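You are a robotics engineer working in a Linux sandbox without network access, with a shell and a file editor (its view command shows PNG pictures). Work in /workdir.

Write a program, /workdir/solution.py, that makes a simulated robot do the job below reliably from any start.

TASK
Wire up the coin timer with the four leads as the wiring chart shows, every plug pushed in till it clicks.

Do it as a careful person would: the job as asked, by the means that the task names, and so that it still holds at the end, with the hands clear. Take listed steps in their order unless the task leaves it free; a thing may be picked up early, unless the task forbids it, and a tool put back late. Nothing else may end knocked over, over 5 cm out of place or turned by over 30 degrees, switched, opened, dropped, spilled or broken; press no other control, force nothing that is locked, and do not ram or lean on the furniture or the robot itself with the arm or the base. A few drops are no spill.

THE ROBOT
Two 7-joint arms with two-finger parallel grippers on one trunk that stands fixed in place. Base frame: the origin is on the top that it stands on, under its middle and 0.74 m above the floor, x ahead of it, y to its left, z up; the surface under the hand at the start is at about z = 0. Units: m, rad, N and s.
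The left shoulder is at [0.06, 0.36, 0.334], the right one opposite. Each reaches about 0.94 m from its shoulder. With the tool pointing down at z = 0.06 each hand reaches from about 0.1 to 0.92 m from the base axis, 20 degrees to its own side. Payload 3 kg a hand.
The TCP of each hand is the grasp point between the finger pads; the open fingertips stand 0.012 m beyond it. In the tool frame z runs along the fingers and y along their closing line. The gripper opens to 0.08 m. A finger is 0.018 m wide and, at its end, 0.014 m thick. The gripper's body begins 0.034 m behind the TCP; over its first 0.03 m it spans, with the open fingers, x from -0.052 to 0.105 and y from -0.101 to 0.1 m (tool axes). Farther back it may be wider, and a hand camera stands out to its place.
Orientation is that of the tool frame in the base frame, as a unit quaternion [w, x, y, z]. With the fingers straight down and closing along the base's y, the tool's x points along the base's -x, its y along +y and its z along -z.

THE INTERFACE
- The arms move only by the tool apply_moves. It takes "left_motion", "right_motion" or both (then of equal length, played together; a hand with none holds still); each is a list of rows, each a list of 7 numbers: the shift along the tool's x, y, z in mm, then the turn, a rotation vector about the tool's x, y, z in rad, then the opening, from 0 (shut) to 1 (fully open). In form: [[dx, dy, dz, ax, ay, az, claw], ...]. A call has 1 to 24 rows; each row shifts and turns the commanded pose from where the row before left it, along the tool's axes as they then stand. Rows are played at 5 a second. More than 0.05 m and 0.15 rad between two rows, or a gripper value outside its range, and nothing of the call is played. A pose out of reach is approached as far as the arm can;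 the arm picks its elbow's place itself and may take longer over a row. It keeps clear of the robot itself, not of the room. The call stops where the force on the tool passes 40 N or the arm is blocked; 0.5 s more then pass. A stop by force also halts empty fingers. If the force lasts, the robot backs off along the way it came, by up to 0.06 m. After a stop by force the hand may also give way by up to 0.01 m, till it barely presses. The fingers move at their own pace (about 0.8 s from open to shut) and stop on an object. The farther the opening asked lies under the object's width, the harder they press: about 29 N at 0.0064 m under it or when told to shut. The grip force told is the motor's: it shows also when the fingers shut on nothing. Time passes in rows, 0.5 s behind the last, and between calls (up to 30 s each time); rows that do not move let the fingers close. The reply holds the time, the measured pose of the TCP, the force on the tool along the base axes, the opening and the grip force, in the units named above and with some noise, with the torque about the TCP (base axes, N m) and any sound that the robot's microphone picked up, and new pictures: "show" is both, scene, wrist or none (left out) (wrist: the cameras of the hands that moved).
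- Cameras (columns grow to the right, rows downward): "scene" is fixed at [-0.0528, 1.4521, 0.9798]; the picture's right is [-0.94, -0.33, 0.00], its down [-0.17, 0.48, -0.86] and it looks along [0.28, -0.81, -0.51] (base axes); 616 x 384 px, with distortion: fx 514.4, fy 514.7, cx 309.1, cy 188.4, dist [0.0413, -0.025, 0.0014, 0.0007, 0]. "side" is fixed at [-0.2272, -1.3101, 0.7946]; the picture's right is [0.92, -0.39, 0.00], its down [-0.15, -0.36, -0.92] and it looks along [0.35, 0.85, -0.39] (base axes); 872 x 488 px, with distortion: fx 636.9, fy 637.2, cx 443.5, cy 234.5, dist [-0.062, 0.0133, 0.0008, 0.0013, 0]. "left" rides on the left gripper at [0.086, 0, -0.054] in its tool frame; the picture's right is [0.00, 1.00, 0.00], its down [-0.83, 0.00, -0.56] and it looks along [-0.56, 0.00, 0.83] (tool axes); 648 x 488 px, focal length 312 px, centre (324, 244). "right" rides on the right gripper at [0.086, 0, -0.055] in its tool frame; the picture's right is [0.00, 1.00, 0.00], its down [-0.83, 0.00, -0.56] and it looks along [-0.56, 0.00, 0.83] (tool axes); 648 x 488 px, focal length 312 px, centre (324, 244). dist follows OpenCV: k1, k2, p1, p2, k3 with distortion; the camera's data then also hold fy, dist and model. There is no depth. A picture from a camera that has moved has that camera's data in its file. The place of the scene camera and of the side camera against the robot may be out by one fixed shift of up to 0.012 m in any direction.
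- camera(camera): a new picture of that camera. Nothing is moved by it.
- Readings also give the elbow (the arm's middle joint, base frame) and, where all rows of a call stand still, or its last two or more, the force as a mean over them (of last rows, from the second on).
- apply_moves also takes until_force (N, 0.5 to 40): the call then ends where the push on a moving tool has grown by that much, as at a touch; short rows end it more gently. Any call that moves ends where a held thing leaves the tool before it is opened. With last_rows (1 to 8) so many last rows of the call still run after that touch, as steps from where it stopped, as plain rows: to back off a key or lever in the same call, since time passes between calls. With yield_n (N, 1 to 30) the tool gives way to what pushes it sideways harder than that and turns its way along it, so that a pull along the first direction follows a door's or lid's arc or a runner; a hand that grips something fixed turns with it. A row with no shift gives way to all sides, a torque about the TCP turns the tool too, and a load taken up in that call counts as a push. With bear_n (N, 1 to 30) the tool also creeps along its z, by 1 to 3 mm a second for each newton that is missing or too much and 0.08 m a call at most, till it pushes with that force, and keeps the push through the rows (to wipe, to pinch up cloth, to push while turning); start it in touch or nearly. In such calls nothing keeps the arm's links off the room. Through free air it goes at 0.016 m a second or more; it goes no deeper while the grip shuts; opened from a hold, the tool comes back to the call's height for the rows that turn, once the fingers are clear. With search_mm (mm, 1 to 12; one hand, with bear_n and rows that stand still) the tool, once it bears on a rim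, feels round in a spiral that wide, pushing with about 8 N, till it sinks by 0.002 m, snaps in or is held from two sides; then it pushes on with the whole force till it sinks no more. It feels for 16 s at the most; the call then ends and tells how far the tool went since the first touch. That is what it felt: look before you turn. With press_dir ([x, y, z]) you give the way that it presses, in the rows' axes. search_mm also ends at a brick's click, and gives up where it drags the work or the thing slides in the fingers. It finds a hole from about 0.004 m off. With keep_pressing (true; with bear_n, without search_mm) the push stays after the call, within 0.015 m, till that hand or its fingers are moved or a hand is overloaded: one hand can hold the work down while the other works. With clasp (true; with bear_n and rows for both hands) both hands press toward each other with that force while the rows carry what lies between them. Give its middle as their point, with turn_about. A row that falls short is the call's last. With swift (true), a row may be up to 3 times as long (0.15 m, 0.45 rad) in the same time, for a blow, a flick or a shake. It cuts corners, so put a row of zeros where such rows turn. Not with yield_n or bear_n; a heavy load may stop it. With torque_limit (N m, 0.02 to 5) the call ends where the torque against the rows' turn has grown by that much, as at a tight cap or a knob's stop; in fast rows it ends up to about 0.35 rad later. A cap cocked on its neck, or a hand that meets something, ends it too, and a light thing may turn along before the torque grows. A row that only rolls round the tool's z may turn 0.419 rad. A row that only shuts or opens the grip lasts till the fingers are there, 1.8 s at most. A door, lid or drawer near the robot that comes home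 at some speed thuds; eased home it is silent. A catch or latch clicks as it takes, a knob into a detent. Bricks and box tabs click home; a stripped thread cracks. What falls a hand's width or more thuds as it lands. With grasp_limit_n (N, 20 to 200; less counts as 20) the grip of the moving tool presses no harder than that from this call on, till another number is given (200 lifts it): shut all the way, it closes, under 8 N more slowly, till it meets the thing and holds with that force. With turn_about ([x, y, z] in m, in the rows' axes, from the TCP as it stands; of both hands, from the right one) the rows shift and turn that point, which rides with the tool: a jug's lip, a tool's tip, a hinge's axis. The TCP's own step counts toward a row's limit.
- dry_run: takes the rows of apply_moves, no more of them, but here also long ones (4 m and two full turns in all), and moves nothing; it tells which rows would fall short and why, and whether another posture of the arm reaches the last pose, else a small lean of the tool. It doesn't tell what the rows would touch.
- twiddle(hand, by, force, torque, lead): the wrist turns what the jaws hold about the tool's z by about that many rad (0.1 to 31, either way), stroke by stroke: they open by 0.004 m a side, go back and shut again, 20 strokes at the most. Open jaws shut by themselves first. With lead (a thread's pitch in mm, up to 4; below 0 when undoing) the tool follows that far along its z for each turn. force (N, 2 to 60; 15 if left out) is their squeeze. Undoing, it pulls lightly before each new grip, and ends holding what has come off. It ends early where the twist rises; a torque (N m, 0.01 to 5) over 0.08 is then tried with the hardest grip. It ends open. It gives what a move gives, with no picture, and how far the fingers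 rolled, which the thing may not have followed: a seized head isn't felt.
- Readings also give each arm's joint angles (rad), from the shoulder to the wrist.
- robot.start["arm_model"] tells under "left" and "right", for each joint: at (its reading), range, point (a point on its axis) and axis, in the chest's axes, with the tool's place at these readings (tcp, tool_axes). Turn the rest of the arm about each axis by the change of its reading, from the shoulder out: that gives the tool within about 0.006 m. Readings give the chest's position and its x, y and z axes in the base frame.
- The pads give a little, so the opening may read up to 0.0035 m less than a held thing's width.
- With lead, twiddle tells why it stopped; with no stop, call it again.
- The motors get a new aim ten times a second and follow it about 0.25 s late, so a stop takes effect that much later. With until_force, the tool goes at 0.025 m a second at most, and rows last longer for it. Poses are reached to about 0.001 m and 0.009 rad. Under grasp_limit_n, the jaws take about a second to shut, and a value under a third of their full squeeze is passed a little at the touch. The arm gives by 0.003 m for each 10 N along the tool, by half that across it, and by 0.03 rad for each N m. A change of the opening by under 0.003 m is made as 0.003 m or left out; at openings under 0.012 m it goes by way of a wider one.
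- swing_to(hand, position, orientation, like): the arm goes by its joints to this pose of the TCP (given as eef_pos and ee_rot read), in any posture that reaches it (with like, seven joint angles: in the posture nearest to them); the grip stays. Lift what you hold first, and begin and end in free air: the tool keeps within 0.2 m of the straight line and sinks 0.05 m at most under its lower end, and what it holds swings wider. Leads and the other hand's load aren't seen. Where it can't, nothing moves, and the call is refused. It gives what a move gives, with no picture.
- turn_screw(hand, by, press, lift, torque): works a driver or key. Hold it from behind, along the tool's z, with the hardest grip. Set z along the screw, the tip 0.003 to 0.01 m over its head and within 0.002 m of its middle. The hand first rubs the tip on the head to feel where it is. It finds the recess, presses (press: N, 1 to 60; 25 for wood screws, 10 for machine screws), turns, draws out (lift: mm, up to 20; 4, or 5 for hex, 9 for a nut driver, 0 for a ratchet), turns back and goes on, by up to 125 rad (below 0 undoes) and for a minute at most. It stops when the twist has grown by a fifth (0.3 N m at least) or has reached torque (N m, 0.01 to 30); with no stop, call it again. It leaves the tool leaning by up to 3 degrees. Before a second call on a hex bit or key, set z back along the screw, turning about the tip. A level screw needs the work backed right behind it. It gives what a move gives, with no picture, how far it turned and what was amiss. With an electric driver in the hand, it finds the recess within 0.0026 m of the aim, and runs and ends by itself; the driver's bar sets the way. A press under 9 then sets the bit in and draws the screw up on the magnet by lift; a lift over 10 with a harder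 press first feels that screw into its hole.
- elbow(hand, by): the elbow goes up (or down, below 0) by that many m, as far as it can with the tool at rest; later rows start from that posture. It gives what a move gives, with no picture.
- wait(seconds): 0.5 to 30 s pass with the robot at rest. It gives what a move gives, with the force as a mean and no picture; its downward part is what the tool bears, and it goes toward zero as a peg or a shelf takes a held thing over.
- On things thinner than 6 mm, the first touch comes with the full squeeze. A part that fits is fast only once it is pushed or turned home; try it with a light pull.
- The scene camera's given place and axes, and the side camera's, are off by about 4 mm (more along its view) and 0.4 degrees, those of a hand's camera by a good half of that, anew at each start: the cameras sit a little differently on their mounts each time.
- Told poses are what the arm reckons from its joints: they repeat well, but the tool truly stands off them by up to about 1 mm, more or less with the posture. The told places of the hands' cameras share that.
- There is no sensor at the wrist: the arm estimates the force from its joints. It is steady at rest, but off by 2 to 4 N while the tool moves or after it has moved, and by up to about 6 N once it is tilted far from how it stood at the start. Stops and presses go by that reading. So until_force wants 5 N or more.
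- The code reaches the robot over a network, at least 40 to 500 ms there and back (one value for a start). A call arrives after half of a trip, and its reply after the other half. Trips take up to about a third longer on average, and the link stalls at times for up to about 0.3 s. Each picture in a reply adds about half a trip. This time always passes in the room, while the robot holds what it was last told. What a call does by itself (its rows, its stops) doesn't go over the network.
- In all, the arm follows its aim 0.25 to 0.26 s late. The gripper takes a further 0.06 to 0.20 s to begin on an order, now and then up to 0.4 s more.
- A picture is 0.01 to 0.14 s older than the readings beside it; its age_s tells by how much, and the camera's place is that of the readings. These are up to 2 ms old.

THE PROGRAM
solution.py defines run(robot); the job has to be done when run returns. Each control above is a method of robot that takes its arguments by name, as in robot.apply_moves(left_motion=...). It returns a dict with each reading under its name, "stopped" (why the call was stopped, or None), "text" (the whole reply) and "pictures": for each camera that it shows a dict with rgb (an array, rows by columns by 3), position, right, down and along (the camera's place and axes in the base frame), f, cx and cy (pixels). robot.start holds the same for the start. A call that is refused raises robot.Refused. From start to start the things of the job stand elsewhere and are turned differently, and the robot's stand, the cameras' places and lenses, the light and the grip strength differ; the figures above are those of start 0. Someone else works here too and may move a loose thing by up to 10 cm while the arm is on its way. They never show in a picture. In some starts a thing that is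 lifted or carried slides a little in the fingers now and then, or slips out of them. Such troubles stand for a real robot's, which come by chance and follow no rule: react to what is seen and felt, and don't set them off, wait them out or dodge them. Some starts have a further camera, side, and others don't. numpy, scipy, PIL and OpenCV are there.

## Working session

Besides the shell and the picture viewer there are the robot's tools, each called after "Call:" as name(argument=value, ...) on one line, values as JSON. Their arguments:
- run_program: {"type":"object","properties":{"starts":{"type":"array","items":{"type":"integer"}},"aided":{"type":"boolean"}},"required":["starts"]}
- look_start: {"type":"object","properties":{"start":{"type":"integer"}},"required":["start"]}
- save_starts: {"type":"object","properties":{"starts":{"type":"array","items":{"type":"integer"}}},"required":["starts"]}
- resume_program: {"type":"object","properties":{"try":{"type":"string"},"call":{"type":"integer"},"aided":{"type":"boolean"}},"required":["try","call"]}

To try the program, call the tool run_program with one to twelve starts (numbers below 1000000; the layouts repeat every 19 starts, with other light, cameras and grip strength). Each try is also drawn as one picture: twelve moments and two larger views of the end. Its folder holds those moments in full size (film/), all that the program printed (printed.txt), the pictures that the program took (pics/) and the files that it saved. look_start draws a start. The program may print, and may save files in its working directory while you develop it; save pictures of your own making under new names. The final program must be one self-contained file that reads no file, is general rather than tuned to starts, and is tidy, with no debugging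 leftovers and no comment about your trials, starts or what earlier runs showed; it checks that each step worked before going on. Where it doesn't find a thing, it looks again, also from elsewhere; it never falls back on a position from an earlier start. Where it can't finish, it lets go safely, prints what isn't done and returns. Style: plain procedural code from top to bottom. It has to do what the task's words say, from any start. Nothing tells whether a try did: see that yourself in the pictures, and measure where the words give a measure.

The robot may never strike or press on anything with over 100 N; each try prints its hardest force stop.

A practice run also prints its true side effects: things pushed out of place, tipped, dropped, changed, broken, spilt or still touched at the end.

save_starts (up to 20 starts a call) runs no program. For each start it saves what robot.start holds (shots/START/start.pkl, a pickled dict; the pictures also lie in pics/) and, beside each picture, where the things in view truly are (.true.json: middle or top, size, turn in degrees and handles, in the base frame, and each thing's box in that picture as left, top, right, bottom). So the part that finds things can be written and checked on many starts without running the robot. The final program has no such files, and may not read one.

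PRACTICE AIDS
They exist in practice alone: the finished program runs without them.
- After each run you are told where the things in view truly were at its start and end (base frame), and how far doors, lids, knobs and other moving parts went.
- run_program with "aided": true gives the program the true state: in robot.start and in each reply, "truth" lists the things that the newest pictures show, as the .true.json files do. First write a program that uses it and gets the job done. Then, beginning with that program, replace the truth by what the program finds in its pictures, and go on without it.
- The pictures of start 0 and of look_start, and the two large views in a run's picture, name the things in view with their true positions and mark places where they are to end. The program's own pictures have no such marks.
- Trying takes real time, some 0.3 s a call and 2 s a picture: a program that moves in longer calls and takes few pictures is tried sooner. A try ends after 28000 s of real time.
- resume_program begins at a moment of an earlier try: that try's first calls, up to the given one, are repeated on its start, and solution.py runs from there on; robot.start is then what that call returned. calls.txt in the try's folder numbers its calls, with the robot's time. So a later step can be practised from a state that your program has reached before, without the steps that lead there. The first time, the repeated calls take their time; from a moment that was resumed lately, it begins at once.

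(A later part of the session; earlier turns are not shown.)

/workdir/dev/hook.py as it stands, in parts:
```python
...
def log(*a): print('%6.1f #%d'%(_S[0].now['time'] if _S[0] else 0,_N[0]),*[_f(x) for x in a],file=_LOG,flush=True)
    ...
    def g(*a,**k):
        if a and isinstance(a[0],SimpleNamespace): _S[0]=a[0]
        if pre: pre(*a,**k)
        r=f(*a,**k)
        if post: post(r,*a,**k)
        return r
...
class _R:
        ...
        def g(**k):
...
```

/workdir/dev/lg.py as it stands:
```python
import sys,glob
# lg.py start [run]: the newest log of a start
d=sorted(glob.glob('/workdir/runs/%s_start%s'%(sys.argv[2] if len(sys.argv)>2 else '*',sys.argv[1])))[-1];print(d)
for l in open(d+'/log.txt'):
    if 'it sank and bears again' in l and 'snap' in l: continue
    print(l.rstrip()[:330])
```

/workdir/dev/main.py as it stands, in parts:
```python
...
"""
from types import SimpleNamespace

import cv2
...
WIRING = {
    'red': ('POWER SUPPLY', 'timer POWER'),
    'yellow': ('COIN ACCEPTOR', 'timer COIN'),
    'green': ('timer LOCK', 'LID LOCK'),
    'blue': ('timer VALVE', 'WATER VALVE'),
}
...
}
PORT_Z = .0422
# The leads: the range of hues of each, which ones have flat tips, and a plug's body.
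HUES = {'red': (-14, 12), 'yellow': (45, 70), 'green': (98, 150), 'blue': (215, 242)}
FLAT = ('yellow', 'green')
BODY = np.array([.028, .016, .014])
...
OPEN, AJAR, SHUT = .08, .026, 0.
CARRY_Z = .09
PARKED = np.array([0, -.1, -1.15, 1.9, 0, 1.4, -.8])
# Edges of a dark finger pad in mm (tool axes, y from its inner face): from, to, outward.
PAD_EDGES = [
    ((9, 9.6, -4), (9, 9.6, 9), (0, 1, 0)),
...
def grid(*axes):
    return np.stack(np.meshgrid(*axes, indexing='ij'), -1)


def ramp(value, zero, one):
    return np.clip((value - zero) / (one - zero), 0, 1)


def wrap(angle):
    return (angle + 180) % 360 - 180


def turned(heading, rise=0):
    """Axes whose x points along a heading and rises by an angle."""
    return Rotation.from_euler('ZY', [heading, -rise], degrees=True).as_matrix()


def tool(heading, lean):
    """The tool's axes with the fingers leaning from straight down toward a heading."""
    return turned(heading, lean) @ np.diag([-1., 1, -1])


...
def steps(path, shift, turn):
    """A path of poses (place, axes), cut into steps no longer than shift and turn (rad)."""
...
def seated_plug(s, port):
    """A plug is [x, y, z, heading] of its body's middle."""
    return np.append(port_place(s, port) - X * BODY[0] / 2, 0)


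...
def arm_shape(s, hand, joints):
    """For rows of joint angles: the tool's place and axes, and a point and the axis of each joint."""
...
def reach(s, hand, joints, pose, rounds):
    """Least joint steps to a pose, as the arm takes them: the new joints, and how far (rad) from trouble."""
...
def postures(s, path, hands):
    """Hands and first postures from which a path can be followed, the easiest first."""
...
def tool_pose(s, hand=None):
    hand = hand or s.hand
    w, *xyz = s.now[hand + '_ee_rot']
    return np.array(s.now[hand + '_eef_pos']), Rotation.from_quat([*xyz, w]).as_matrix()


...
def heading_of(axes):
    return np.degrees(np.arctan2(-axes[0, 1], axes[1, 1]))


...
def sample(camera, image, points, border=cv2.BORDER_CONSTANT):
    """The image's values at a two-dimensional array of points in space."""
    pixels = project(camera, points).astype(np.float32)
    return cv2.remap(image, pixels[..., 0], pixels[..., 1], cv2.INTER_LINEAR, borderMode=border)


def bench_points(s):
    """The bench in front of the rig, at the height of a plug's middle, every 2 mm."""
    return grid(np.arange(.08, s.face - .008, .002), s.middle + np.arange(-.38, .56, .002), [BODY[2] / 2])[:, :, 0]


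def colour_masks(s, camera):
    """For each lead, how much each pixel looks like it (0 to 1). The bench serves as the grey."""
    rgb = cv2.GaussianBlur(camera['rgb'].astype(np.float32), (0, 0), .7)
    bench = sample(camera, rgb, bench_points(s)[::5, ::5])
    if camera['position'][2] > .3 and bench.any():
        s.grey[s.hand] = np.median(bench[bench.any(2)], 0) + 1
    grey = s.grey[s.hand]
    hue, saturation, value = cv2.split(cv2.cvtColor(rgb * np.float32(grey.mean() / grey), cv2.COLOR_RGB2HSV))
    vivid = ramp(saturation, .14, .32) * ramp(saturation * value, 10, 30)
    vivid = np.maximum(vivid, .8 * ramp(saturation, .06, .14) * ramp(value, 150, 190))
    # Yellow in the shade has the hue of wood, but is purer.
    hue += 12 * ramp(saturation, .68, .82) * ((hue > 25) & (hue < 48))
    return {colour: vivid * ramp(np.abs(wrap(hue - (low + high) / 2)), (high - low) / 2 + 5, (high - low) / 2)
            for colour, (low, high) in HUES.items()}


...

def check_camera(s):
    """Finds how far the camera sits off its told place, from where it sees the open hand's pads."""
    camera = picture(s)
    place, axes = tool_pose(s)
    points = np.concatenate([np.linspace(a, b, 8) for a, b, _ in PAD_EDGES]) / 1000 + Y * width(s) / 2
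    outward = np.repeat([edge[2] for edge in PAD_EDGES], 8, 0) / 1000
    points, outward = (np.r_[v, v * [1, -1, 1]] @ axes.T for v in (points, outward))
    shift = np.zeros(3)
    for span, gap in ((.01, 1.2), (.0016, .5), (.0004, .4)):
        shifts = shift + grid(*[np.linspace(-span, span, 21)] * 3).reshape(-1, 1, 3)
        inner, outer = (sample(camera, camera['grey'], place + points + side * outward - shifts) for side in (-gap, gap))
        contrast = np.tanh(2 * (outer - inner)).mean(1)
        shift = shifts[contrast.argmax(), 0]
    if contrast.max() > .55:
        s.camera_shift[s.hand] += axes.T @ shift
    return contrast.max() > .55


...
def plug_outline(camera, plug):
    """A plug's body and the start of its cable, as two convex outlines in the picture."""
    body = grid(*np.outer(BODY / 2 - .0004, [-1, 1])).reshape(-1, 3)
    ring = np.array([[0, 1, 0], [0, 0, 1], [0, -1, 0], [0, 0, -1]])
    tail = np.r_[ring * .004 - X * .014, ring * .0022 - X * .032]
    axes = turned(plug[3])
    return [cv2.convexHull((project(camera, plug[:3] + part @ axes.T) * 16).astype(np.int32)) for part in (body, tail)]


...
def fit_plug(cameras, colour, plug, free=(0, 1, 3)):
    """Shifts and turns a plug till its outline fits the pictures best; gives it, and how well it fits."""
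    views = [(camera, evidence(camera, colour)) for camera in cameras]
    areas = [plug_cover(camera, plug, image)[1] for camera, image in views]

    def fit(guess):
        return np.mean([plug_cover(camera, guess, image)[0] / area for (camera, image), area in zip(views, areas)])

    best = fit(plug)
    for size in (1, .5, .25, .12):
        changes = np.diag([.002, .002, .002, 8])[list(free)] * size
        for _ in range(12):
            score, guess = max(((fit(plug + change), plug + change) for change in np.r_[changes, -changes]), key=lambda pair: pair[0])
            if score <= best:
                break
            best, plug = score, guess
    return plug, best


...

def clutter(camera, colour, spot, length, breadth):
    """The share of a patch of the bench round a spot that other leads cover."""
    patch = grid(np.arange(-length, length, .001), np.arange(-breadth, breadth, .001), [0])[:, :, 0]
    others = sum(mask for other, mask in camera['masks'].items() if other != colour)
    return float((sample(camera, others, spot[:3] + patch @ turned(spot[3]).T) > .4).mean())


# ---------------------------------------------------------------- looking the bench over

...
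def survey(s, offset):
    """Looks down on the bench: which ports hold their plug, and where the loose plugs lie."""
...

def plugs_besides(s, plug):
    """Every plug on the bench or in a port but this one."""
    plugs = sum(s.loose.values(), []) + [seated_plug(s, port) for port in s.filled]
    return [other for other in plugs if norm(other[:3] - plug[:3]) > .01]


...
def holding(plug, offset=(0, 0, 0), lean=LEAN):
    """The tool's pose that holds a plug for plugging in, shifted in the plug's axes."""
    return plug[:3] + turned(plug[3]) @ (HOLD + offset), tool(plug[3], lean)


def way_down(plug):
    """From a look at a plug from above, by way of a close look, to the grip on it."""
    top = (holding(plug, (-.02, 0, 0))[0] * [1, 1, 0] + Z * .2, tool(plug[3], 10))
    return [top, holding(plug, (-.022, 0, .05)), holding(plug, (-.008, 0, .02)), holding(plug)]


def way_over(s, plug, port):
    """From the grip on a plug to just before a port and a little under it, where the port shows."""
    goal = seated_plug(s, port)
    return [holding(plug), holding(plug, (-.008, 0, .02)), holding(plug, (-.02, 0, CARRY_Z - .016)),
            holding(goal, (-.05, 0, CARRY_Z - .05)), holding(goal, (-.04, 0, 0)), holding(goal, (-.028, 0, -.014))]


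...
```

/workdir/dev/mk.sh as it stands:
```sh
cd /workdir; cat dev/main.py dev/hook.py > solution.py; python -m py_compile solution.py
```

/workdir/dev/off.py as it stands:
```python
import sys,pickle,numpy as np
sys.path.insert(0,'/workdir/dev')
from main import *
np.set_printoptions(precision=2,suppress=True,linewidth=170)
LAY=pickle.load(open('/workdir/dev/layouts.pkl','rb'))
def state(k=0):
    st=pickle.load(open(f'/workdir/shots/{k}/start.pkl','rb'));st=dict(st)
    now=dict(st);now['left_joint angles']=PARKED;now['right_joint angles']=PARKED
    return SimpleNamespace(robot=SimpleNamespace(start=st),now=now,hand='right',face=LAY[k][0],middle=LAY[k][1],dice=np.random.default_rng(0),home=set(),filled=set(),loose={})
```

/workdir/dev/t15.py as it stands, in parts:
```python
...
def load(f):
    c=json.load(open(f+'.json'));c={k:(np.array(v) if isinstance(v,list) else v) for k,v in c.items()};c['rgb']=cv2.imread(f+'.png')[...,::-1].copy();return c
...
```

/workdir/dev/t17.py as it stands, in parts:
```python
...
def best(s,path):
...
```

```bash
cd /workdir; python dev/lg.py 0 | tail -n +7 | cut -c1-200; d=runs/013_start0; python - <<'E'
import cv2,numpy as np
d='runs/013_start0/'
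T='0 2 3 4 5 6 7 9 a'.split()
a=[cv2.resize(cv2.imread(d+'h_%s.png'%t)[::-1,::-1],(400,300)) for t in T]
b=[cv2.resize(cv2.imread(d+'x_%s.png'%t)[60:360,130:430],(300,300)) for t in T]
c=[np.hstack(x) for x in zip(a,b)][1:]
cv2.imwrite('dev/s.png',np.vstack([np.hstack(c[i:i+2]) for i in range(0,8,2)]))
E
```

```text
  24.4 #16   arm 3 ((right [1.21, 0.53, -0.05, 1.69, -0.16, 0.83, 1.08]))
  34.7 #24   pick [381.0 275.5 7.0 10] w 15 true (g [379.0 274.5 7.0 9] 90 14)
  38.0 #27 0 [359.5 300.6 250.3] (g [361.0 400.7 9.0 131] 88 19) (g [371.0 300.9 242.0 1] 90 15)
  40.6 #30 1 [399.9 250.8 400.3] (g [313.0 220.7 25.0 174] 0 50) (g [411.0 250.9 392.0 1] 90 14)
  43.3 #33 2 [399.9 251.0 400.3] (g [374.6 317.5 28.0 151] 15 53) (g [411.0 250.9 392.0 1] 90 14)
  45.2 #36 3 [430.4 260.1 360.0] (g [331.0 215.3 22.0 -175] 37 53) (g [441.0 259.9 351.0 1] 90 14)
  47.0 #39 4 [429.7 260.2 320.0] (g [331.0 205.4 19.0 -173] 53 46) (g [441.0 259.9 311.0 1] 90 14)
  49.9 #42 5 [329.9 259.1 201.0] (g [223.5 325.3 8.0 35] 90 16) (g [341.0 259.0 192.0 0] 94 18)
  52.3 #45 6 [299.6 181.1 119.6] (g [210.0 325.8 7.0 -70] 90 14) (g [311.0 181.0 111.0 0] 94 18)
  55.2 #48 7 [390.0 113.6 49.7] (g [247.0 329.2 7.0 71] 90 14) (g [401.0 114.0 41.0 0] 94 18)
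  61.5 #52 8 [400.2 260.3 339.7] (g [306.9 226.1 23.0 163] 40 49) (g [412.0 260.0 332.0 0] 97 19)
  65.0 #55 9 [329.8 139.5 200.0] (g [301.1 227.1 8.0 17] 90 16) (g [341.0 140.0 192.0 0] 97 20)
  68.6 #58 a [390.6 115.0 50.5] (g [312.2 214.0 7.0 19] 90 14) (g [402.0 115.0 41.0 0] 97 19)
  68.6 #58 END real 153 cpu 3.08
```

View /workdir/dev/s.png

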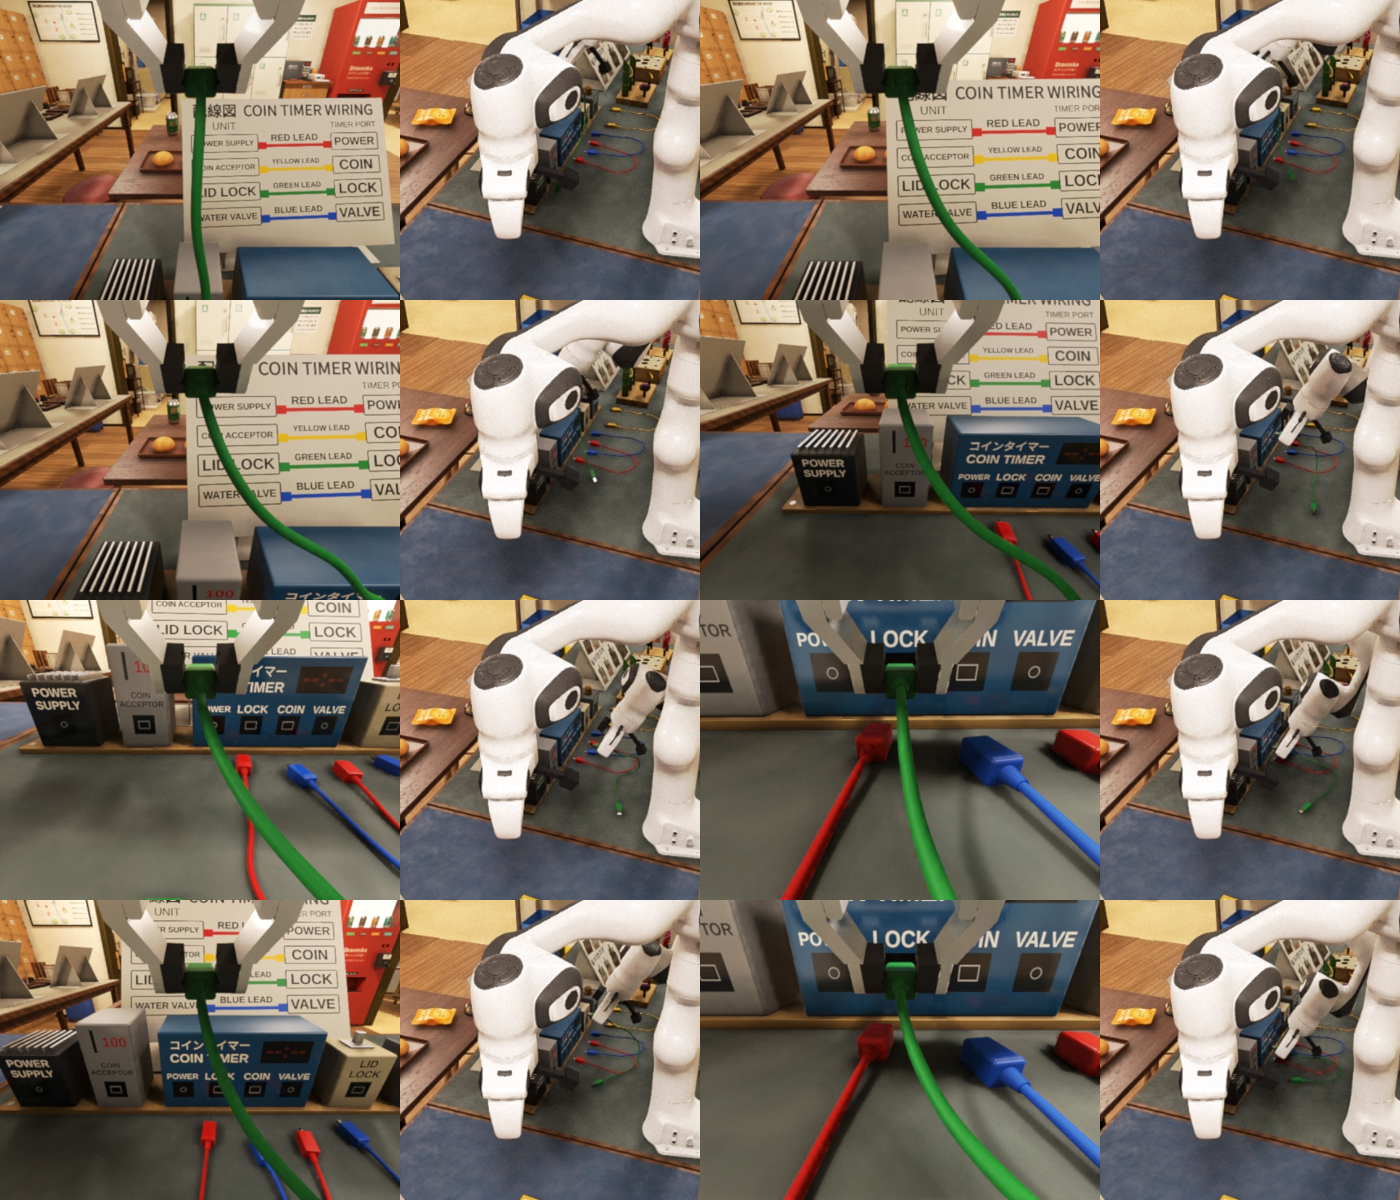

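```bash
cd /workdir/dev; cat > t18.py <<'E'
from off import *
import main,time
main.arm_room0=main.arm_room
main.arm_room=lambda s,p:main.arm_room0(s,p)*4
from t17 import best
main.arm_room=lambda s,p:main.arm_room0(s,p)*4
s=state()
for z,l,xb in ((.09,30,.24),(.2,30,.3),(.3,30,.34),(.3,10,.34),(.3,45,.36)):
    for port in ('COIN ACCEPTOR','LID LOCK'):
        o=[]
        for x in (.39,.31):
            for y in ((-.2,-.16,-.12,-.08,-.04,0) if port[0]=='C' else (.2,.25,.3,.35,.4)):
                plug=np.array([x,y,.007,0]);g=seated_plug(s,port)
                w=way_over(s,plug,port)
                path=[(holding(plug,(-.02,0,0))[0]*[1,1,0]+Z*.15,tool(0,25))]+way_down(plug)[1:]+w[1:3]+[(np.array([xb,y*.7+.3*g[1],z]),tool(0,l)),(np.array([xb,g[1],z]),tool(0,l))]+w[3:]+[holding(g)]
                o.append(best(s,path))
            o.append('|')
        print(z,l,port[0],*o)
E
python t18.py; python - <<'E'
import pickle,cv2,numpy as np,sys
sys.path.insert(0,'/workdir/dev')
from off import *
SV=pickle.load(open('/workdir/dev/survey.pkl','rb'))
ims=[]
for i in range(1,19):
    c=SV[i][0];f,m=LAY[i][:2]
    P=grid(np.arange(f,f-.33,-.0015),m+np.arange(.4,-.4,-.0015),[.003])[:,:,0]
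    im=sample(c,c['rgb'],P)[...,::-1].copy();cv2.putText(im,str(i),(5,210),0,.8,(255,255,255),2);ims.append(im)
cv2.imwrite('/workdir/dev/s.png',np.vstack([np.hstack(ims[r:r+3]) for r in range(0,18,3)]))
E
```

```text
0.09 30 C .... .... .... ..r1 ..r2 ..r2 | .... .... .... .... ..r1 ..r1 |
0.09 30 L .... .... .... .... .... | .... .... .... .... .... |
0.2 30 C .... .... .... ..r1 ..r2 ..r3 | .... .... .... .... ..r1 ..r2 |
0.2 30 L .... .... .... .... .... | .... .... .... .... .... |
0.3 30 C .... .... .... ..r1 ..r2 ..r3 | .... .... .... .... ..r1 ..r2 |
0.3 30 L .... .... .... .... .... | .... .... .... .... .... |
0.3 10 C .... .... .... .... .... ..r1 | .... .... .... .... .... .... |
0.3 10 L .... .... ..r1 ..r1 .... | .... .... .... .... .... |
0.3 45 C .... .... .... ..r1 ..r2 ..r3 | .... .... .... .... ..r1 ..r2 |
0.3 45 L .... .... .... .... .... | ..r1 .... .... .... .... |
```

View /workdir/dev/s.png

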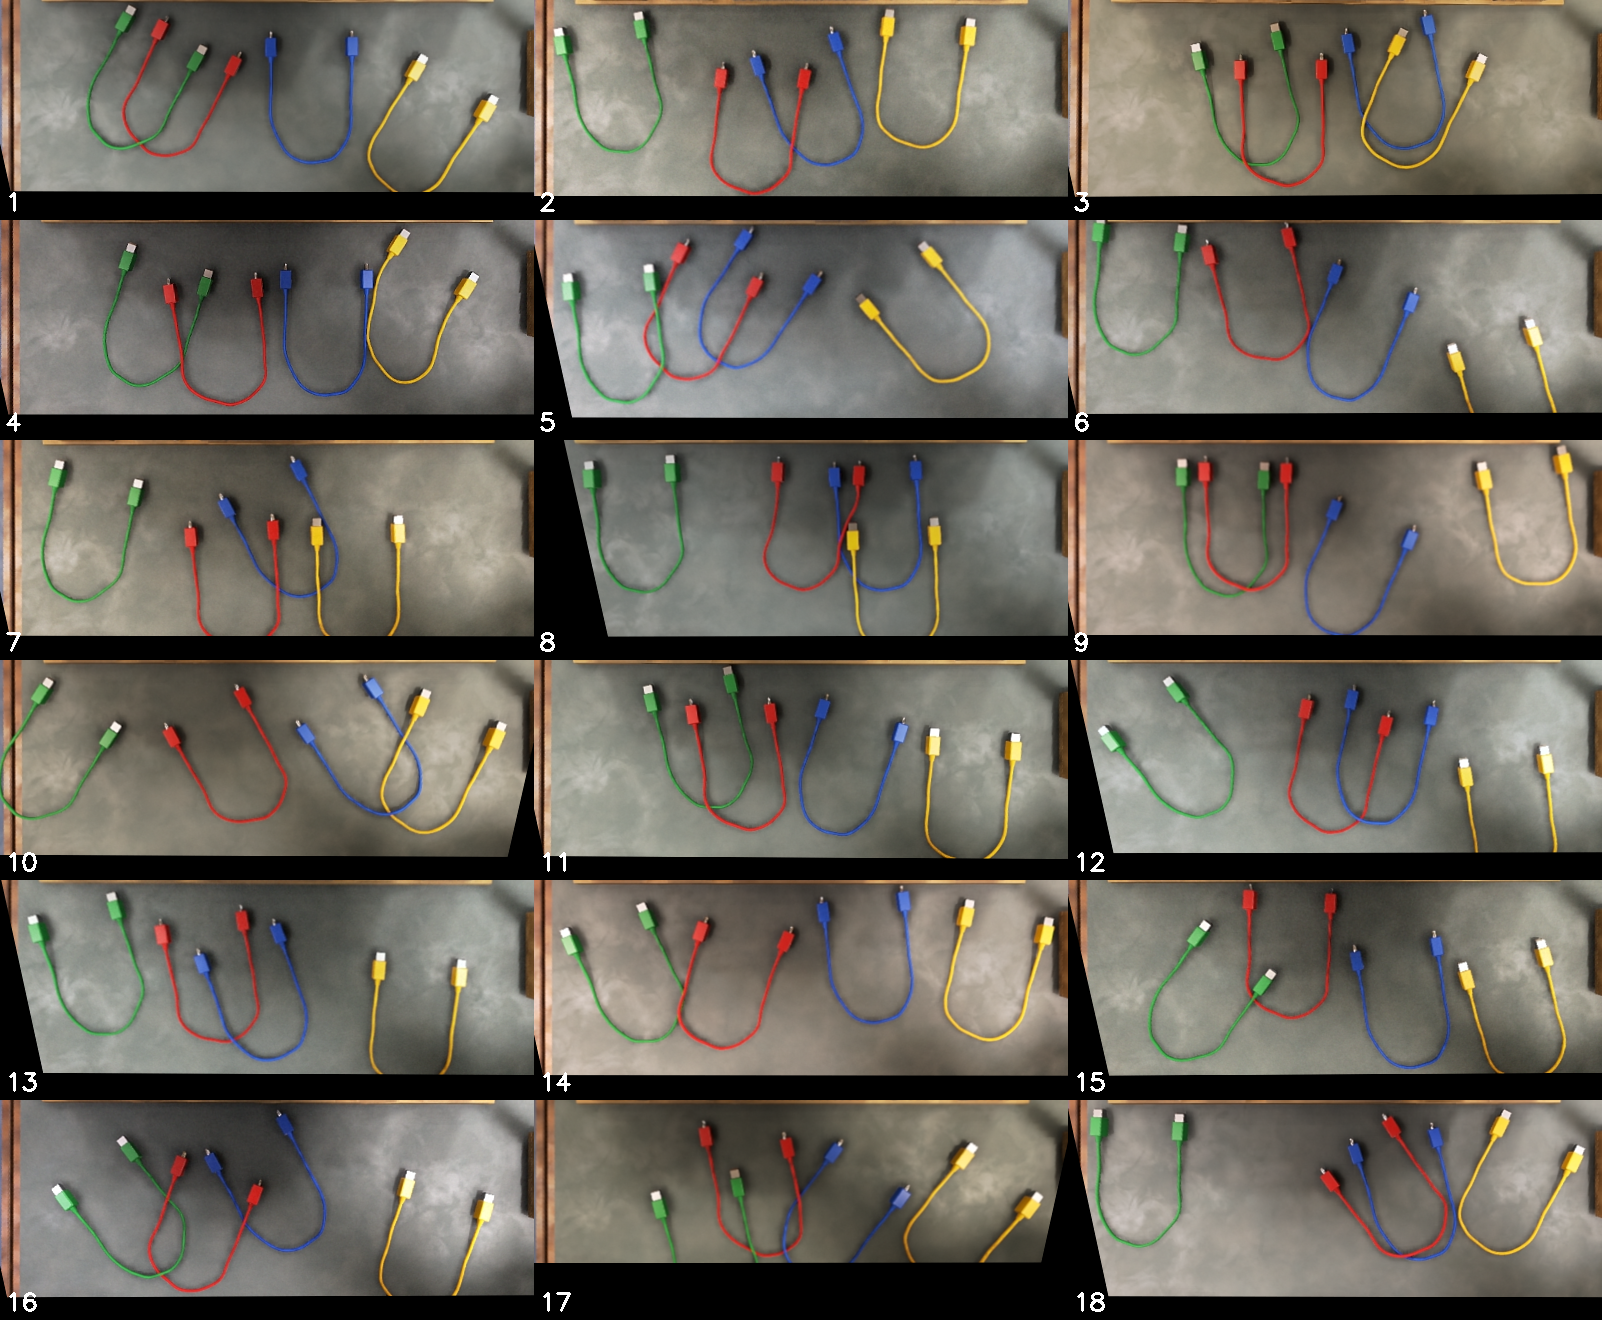

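```bash
cd /workdir/dev; cat > t19.py <<'E'
from off import *
import main
s=state();s.face=.6
rng=np.random.default_rng(0)
seeds=rng.uniform([-1.5, -1, -2, 1, -2.8, -.5, -3.6], [2.8, 1.5, 2.5, 3, 2.8, 2, 2], (120, 7))
ys=np.arange(.45,-.31,-.05)
def row(x,z,l,h):
    o=''
    for y in ys:
        j,q=reach(s,'right',seeds,(np.array([x,y,z]),tool(h,l)),25)
        n=q[np.abs(j[:,4])<1.4];f=q[np.abs(j[:,4])>=1.4]
        c=lambda a:'.' if not len(a) or a.max()<.1 else str(int(min(9,a.max()*10)))
        o+=c(n)+c(f)+' '
    return o
print(' '*18,' '.join('%2d'%abs(round(y*100)) for y in ys))
for z,l,h in ((.016,30,0),(.016,30,-40),(.016,30,60),(.1,10,0),(.1,30,-50),(.28,0,0),(.28,30,-50)):
    for x in (.42,.34,.26): print('%.2f %2d %3d x=%.2f'%(z,l,h,x),row(x,z,l,h))
E
python t19.py
```

```text
                   45 40 35 30 25 20 15 10  5  0  5 10 15 20 25 30
0.02 30   0 x=0.42 .. .. 52 61 61 6. 6. 6. 52 43 24 14 .3 .2 .. .. 
0.02 30   0 x=0.34 .. 3. 51 4. 4. 4. 3. 3. 42 33 25 15 .4 .2 .. .. 
0.02 30   0 x=0.26 .. .. .. 1. 2. 2. 2. 2. 2. 2. 23 14 .3 .2 .. .. 
0.02 30 -40 x=0.42 .. .. .. 2. 3. 2. 3. 3. 3. 4. 4. 5. 41 42 .. .. 
0.02 30 -40 x=0.34 .. .. .. 1. 1. 1. 1. 11 21 21 31 31 22 23 .. .. 
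0.02 30 -40 x=0.26 .. .. .. .. .. 11 12 22 22 23 33 23 22 12 .. .. 
0.02 30  60 x=0.42 .. 4. 64 75 67 47 28 27 16 .6 .6 .5 .3 .. .. .. 
0.02 30  60 x=0.34 2. 54 75 77 46 26 16 .5 .4 .4 .4 .3 .3 .. .. .. 
0.02 30  60 x=0.26 32 22 33 55 35 25 15 .4 .2 .2 .2 .2 .1 .. .. .. 
0.10 10   0 x=0.42 .. .. 61 83 93 93 93 83 73 63 53 43 41 22 .. .. 
0.10 10   0 x=0.34 .. 51 73 92 92 91 81 71 61 51 42 33 12 .2 .. .. 
0.10 10   0 x=0.26 .. 33 31 41 6. 8. 7. 6. 4. 3. 22 11 .2 .2 .. .. 
0.10 30 -50 x=0.42 .. .. .. 2. 2. 2. 2. 3. 3. 4. 4. 4. 3. 3. 11 .. 
0.10 30 -50 x=0.34 .. .. .. 1. .. 1. 1. 1. 22 22 42 31 21 2. 11 .. 
0.10 30 -50 x=0.26 .. .. .. .. 11 22 22 32 3. 3. 33 33 12 .. .1 .. 
0.28  0   0 x=0.42 .. .. .. 93 93 93 9. 9. 8. 7. 7. 6. 5. 4. 4. 4. 
0.28  0   0 x=0.34 .. .. 93 93 83 9. 9. 8. 7. 6. 5. 4. 3. 3. 2. 2. 
0.28  0   0 x=0.26 .. 53 53 62 8. 9. 9. 7. 6. 5. 4. 3. 2. 1. .. .. 
0.28 30 -50 x=0.42 .. .. .. .. 3. 3. 3. 4. 5. 5. 6. 5. 4. 3. 2. 2. 
0.28 30 -50 x=0.34 .. .. .. 2. 2. 2. 2. 2. 2. 3. 4. 41 3. 2. 1. .. 
0.28 30 -50 x=0.26 .. .. .. .. .. 11 12 22 2. 3. 4. 3. 2. 1. .. .. 
```

```bash
cd /workdir/dev; cat > t20.py <<'E'
from off import *
s=state()
for y,port,h in ((-.12,'COIN ACCEPTOR',0),(-.18,'COIN ACCEPTOR',-25),(.3,'LID LOCK',0),(.38,'LID LOCK',20)):
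  for z,l in ((.14,30),(.26,20)):
    plug=np.array([.37,y,.007,h]);g=seated_plug(s,port)
    down=[(holding(plug,(-.02,0,0))[0]*[1,1,0]+Z*.16,tool(h,20))]+way_down(plug)[1:]+[holding(plug,(-.02,0,.124))]
    inn=[(np.array([.39,g[1],z]),tool(0,l))]+way_over(s,plug,port)[3:]+[holding(g)]
    A=postures(s,down,['right'])
    if not A: print('no pick');continue
    j=A[0][1][None]
    for p in steps(down,.025,.1): j,q=reach(s,'right',j,p,3)
    s.now['right_joint angles']=j[0]
    B=postures(s,inn,['right'])
    if not B: print('no port');continue
    P,R,_,_=arm_shape(s,'right',np.linspace(j[0],B[0][1],7))
    print(y,z,j[0],B[0][1]);print('  ',*['%d,%d,%d/%d,%d'%(*(p*100),heading_of(r),np.degrees(np.arccos(-r[2,2]))) for p,r in zip(P,R)])
E
python t20.py
```

```text
-0.12 0.14 [ 2.3   0.52 -1.51  2.55 -2.59 -0.23 -2.77] [-1.28 -0.83  2.33  1.8   0.12  0.55  1.2 ]
   33,-11,14/0,29 32,1,12/-64,27 36,13,26/-131,44 38,16,47/-174,61 35,20,56/89,68 35,27,43/42,58 39,25,14/0,29
-0.12 0.26 [ 2.31  0.53 -1.54  2.57 -2.49 -0.23 -2.89] [ 1.78  0.58 -0.77  1.7   0.1   0.85  1.08]
   33,-12,14/0,29 38,0,16/-50,42 42,8,20/-131,53 45,14,24/-177,57 46,18,26/126,53 44,21,26/46,39 38,25,26/0,19
-0.18 0.14 [-0.37 -1.22  1.74  2.89  1.4   0.71  0.48] [-1.29 -0.82  2.35  1.8   0.09  0.54  1.21]
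   34,-16,14/-25,29 34,-11,10/-22,30 34,-5,7/-18,30 34,1,5/-13,29 35,9,5/-8,28 36,17,8/-3,27 38,25,14/0,29
-0.18 0.26 [-0.36 -1.26  1.75  2.89  1.41  0.74  0.48] [-1.32 -0.6   2.33  1.7   0.14  0.86  1.05]
   34,-16,14/-25,29 32,-10,9/-21,25 31,-3,6/-16,23 31,3,5/-10,21 31,12,8/-4,18 34,19,15/-1,16 39,25,26/0,19
0.3 0.14 [ 1.61  0.73 -0.43  1.65 -0.35  0.69  1.57] [ 2.3   0.47 -1.27  2.78  0.55 -0.04  0.56]
   33,29,14/0,29 34,25,12/2,27 35,20,12/4,25 36,14,12/4,25 37,8,13/3,26 38,1,13/2,27 39,-7,14/0,29
0.3 0.26 [ 1.6   0.73 -0.42  1.65 -0.36  0.69  1.57] [-0.05 -0.48  0.87  2.71  0.22  0.51  0.63]
   33,29,14/0,29 36,24,16/-2,17 37,19,21/-3,11 38,14,26/-2,13 38,8,28/0,16 38,1,28/1,17 39,-7,25/0,19
0.38 0.14 [ 1.35  0.83 -0.13  1.43 -0.55  0.63  1.34] [ 2.3   0.49 -1.23  2.76  0.77 -0.02  0.39]
   33,36,14/19,29 32,32,10/22,25 32,26,9/21,23 34,19,10/18,23 36,12,11/13,25 38,3,12/7,27 39,-7,13/0,29
0.38 0.26 [ 1.33  0.83 -0.1   1.43 -0.58  0.64  1.35] [-0.07 -0.49  0.89  2.71  0.25  0.52  0.61]
   33,36,14/19,29 37,31,19/15,21 39,24,25/12,19 39,18,29/10,19 39,10,31/9,19 38,2,29/6,19 39,-7,25/0,19
```

```bash
cd /workdir; sed -n '1,6p;108,120p' runs/012_start0/calls.txt | cut -c1-140; cp dev/main.py dev/main_v1.py; python - <<'E'
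p='dev/main.py';t=open(p).read()
def sub(a,b,new):
    global t
    i=t.index(a);j=t.index(b,i) if b else len(t);t=t[:i]+new+t[j:]
t=t.replace("from types import SimpleNamespace\n","from functools import lru_cache\nfrom types import SimpleNamespace\n")
t=t.replace("PORT_Z = .0422\n","""PORT_Z = .0422
LEAD = {port: colour for colour, ports in WIRING.items() for port in ports}
MATE = {port: mate for ports in WIRING.values() for port, mate in (ports, ports[::-1])}
""")
t=t.replace("CARRY_Z = .09\n","CARRY_Z = .09\n# Two plugs of a lead farther apart than this draw each other along.\nSPAN = .29\n")
sub("def colour_masks","def check_camera",'''def colour_masks(s, camera, faintest):
    """For each lead, how much each pixel looks like it (0 to 1). The bench serves as the grey."""
    rgb = cv2.GaussianBlur(camera['rgb'].astype(np.float32), (0, 0), .7)
    bench = sample(camera, rgb, bench_points(s)[::5, ::5])
    if camera['position'][2] > .3 and bench.any():
        s.grey[s.hand] = np.median(bench[bench.any(2)], 0) + 1
    grey = s.grey[s.hand]
    hue, saturation, value = cv2.split(cv2.cvtColor(rgb * np.float32(grey.mean() / grey), cv2.COLOR_RGB2HSV))
    vivid = ramp(saturation, .14, .32) * ramp(saturation * value, faintest, 3 * faintest)
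    vivid = np.maximum(vivid, .8 * ramp(saturation, .06, .14) * ramp(value, 150, 190))
    # Yellow in the shade has the hue of wood, but is purer.
    hue += 12 * ramp(saturation, .68, .82) * ((hue > 25) & (hue < 48))
    return {colour: vivid * ramp(np.abs(wrap(hue - (low + high) / 2)), (high - low) / 2 + 5, (high - low) / 2)
            for colour, (low, high) in HUES.items()}


def picture(s, faintest=10):
    """A new picture of the working hand's camera, with its corrected place and its colour masks."""
    camera = dict(s.robot.camera(camera=s.hand)['pictures'][s.hand])
    for key in ('position', 'right', 'down', 'along'):
        camera[key] = np.array(camera[key], float)
    camera['grey'] = np.log(camera['rgb'].astype(np.float32).mean(2) + 20)
    camera['position'] += tool_pose(s)[1] @ s.camera_shift[s.hand]
    camera['masks'] = colour_masks(s, camera, faintest)
    return camera


''')
t=t.replace("    axes = turned(plug[3])\n    return [cv2.convexHull","    axes = turned(*plug[3:])\n    return [cv2.convexHull")
t=t.replace("np.diag([.002, .002, .002, 8])[list(free)] * size","np.diag([.002, .002, .002, 8, 4])[list(free), :len(plug)] * size")
sub("def clutter","# ---------------------------------------------------------------- looking",'''def clutter(camera, colours, spot, length, breadth):
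    """The share of a patch of the bench round a spot that these leads cover."""
    patch = grid(np.arange(-length, length, .001), np.arange(-breadth, breadth, .001), [0])[:, :, 0]
    points = spot[:3] + patch @ turned(spot[3]).T
    return sum(float((sample(camera, camera['masks'][colour], points) > .4).mean()) for colour in colours)


def crossings(s, camera):
    """The pairs of leads (upper, lower) where one is seen to interrupt the other."""
    tops = {colour: sample(camera, mask, bench_points(s)) for colour, mask in camera['masks'].items()}
    gaps = {}
    for colour, top in tops.items():
        gaps[colour] = 0
        for angle in np.radians(np.arange(0, 180, 12)):
            shifts = np.round(np.outer([-8, -6, -4, 4, 6, 8], [np.cos(angle), np.sin(angle)])).astype(int)
            gaps[colour] = np.maximum(gaps[colour], np.min([np.roll(top, shift, (0, 1)) for shift in shifts], 0))
    return {(upper, lower) for upper in tops for lower in tops
            if upper != lower and np.minimum(tops[upper] - tops[lower], gaps[lower]).max() > .2}


''')
sub("def plugs_besides",None,open('/dev/stdin').read() if 0 else '@@')
open(p,'w').write(t)
E
cat > dev/t21.py <<'E'
import pickle,sys,time
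src=open('/workdir/dev/main.py').read().replace('@@','');exec(src)
LAY=pickle.load(open('/workdir/dev/layouts.pkl','rb'));SV=pickle.load(open('/workdir/dev/survey.pkl','rb'))
for i in range(19):
    s=SimpleNamespace(face=LAY[i][0],middle=LAY[i][1],hand='l',grey={'l':np.ones(3)});o=[]
    for k in (0,3):
        c=dict(SV[i][k]);c['masks']=colour_masks(s,c,10);t=time.time();o.append(' '.join(sorted(a[0]+'>'+b[0] for a,b in crossings(s,c))))
    print(i,' | '.join(o))
print(time.time()-t)
E
python dev/t21.py
```

```text
1 1.0 s apply_moves
2 1.9 s apply_moves
3 2.0 s camera
4 4.6 s swing_to
5 6.3 s swing_to
6 6.3 s camera
108 216.0 s camera
109 218.6 s swing_to
110 218.7 s dry_run
111 220.6 s swing_to
112 222.3 s swing_to
113 224.1 s swing_to
114 226.0 s swing_to
115 226.1 s dry_run
116 227.6 s apply_moves
117 227.7 s camera
118 230.3 s apply_moves
119 231.5 s apply_moves
120 237.3 s apply_moves
0 b>r r>b | b>r r>b
1 g>r y>r | g>r y>g y>r
2 r>b | r>b
3 g>r r>g y>b y>r | g>r r>g y>b y>r
4 r>g | y>r
5 g>r r>b r>g y>g y>r | g>r r>b r>g y>g y>r
6  | 
7 b>y r>b y>b | b>y r>b y>b
8 y>b y>r | b>y y>b y>r
9 g>r r>g y>r | g>r r>g y>g y>r
10 b>y y>b y>g | b>y y>b y>g
11 g>r r>g y>g y>r | g>r r>g y>g y>r
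12 b>r | b>r
13 b>r | b>r
14 y>r | y>r
15 g>r r>g y>g y>r | g>r r>g y>g y>r
16 g>r r>b r>g y>g y>r | g>r r>b r>g y>g y>r
17 b>r g>r r>b y>g y>r | b>r g>r r>b y>g y>r
18 b>r r>b | r>b
0.017427682876586914
```

```bash
cd /workdir; cat > dev/t21.py <<'E'
import pickle,sys,time
src=open('/workdir/dev/main.py').read().replace('@@','');exec(src)
LAY=pickle.load(open('/workdir/dev/layouts.pkl','rb'));SV=pickle.load(open('/workdir/dev/survey.pkl','rb'))
def crossings(s, camera):
    bench = grid(np.arange(.08, s.face - .02, .0015), s.middle + np.arange(-.36, .34, .0015), [.003])[:, :, 0]
    tops = {colour: sample(camera, mask, bench) for colour, mask in camera['masks'].items()}
    gaps = {}
    for colour, top in tops.items():
        gaps[colour] = 0
        for angle in np.radians(np.arange(0, 180, 8)):
            shifts = np.round(np.outer([-11, -8, -5, 5, 8, 11], [np.cos(angle), np.sin(angle)])).astype(int)
            gaps[colour] = np.maximum(gaps[colour], np.min([np.roll(top, shift, (0, 1)) for shift in shifts], 0))
    return {(upper, lower):(tops[upper]*np.maximum(gaps[lower]-tops[lower],0)).sum() for upper in tops for lower in tops if upper != lower}
for i in range(19):
    s=SimpleNamespace(face=LAY[i][0],middle=LAY[i][1],hand='l',grey={'l':np.ones(3)});o=[]
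    for k in (0,3):
        c=dict(SV[i][k]);c['masks']=colour_masks(s,c,10);t=time.time();o.append(' '.join(sorted(a[0]+'>'+b[0]+'%.0f'%v for (a,b),v in crossings(s,c).items() if v>1)))
    print(i,' | '.join(o))
print(time.time()-t)
E
python dev/t21.py
```

```text
0 b>r5 | b>r6
1 g>r5 y>g1 y>r2 | g>r6 y>g3 y>r4
2 r>b6 | r>b5
3 g>r1 r>g3 y>b8 y>r1 | r>g2 y>b6 y>r2
4  | 
5 g>r9 r>b2 y>g5 y>r4 | g>r11 r>b3 r>g1 y>g5 y>r3
6  | 
7 r>b5 y>b5 | r>b6 y>b5
8 y>b2 | y>b6 y>r3
9 g>r1 r>g4 y>r1 | g>r1 r>g5 y>r2
10 b>y1 y>b10 | b>y9 y>b11
11 g>r1 r>g6 y>r2 | g>r1 r>g5 y>r2
12 b>r5 r>b1 | b>r4 r>b1
13 b>r6 | b>r6
14  | y>r1
15 g>r6 r>g2 y>g4 y>r3 | g>r6 r>g2 y>g4 y>r2
16 g>r6 r>b7 r>g8 y>r2 | g>r5 r>b6 r>g6 y>g2 y>r4
17 b>r5 g>r3 r>b3 y>g1 y>r2 | b>r6 g>r5 r>b6
18 r>b1 | b>r1 r>b1
0.027312517166137695
```

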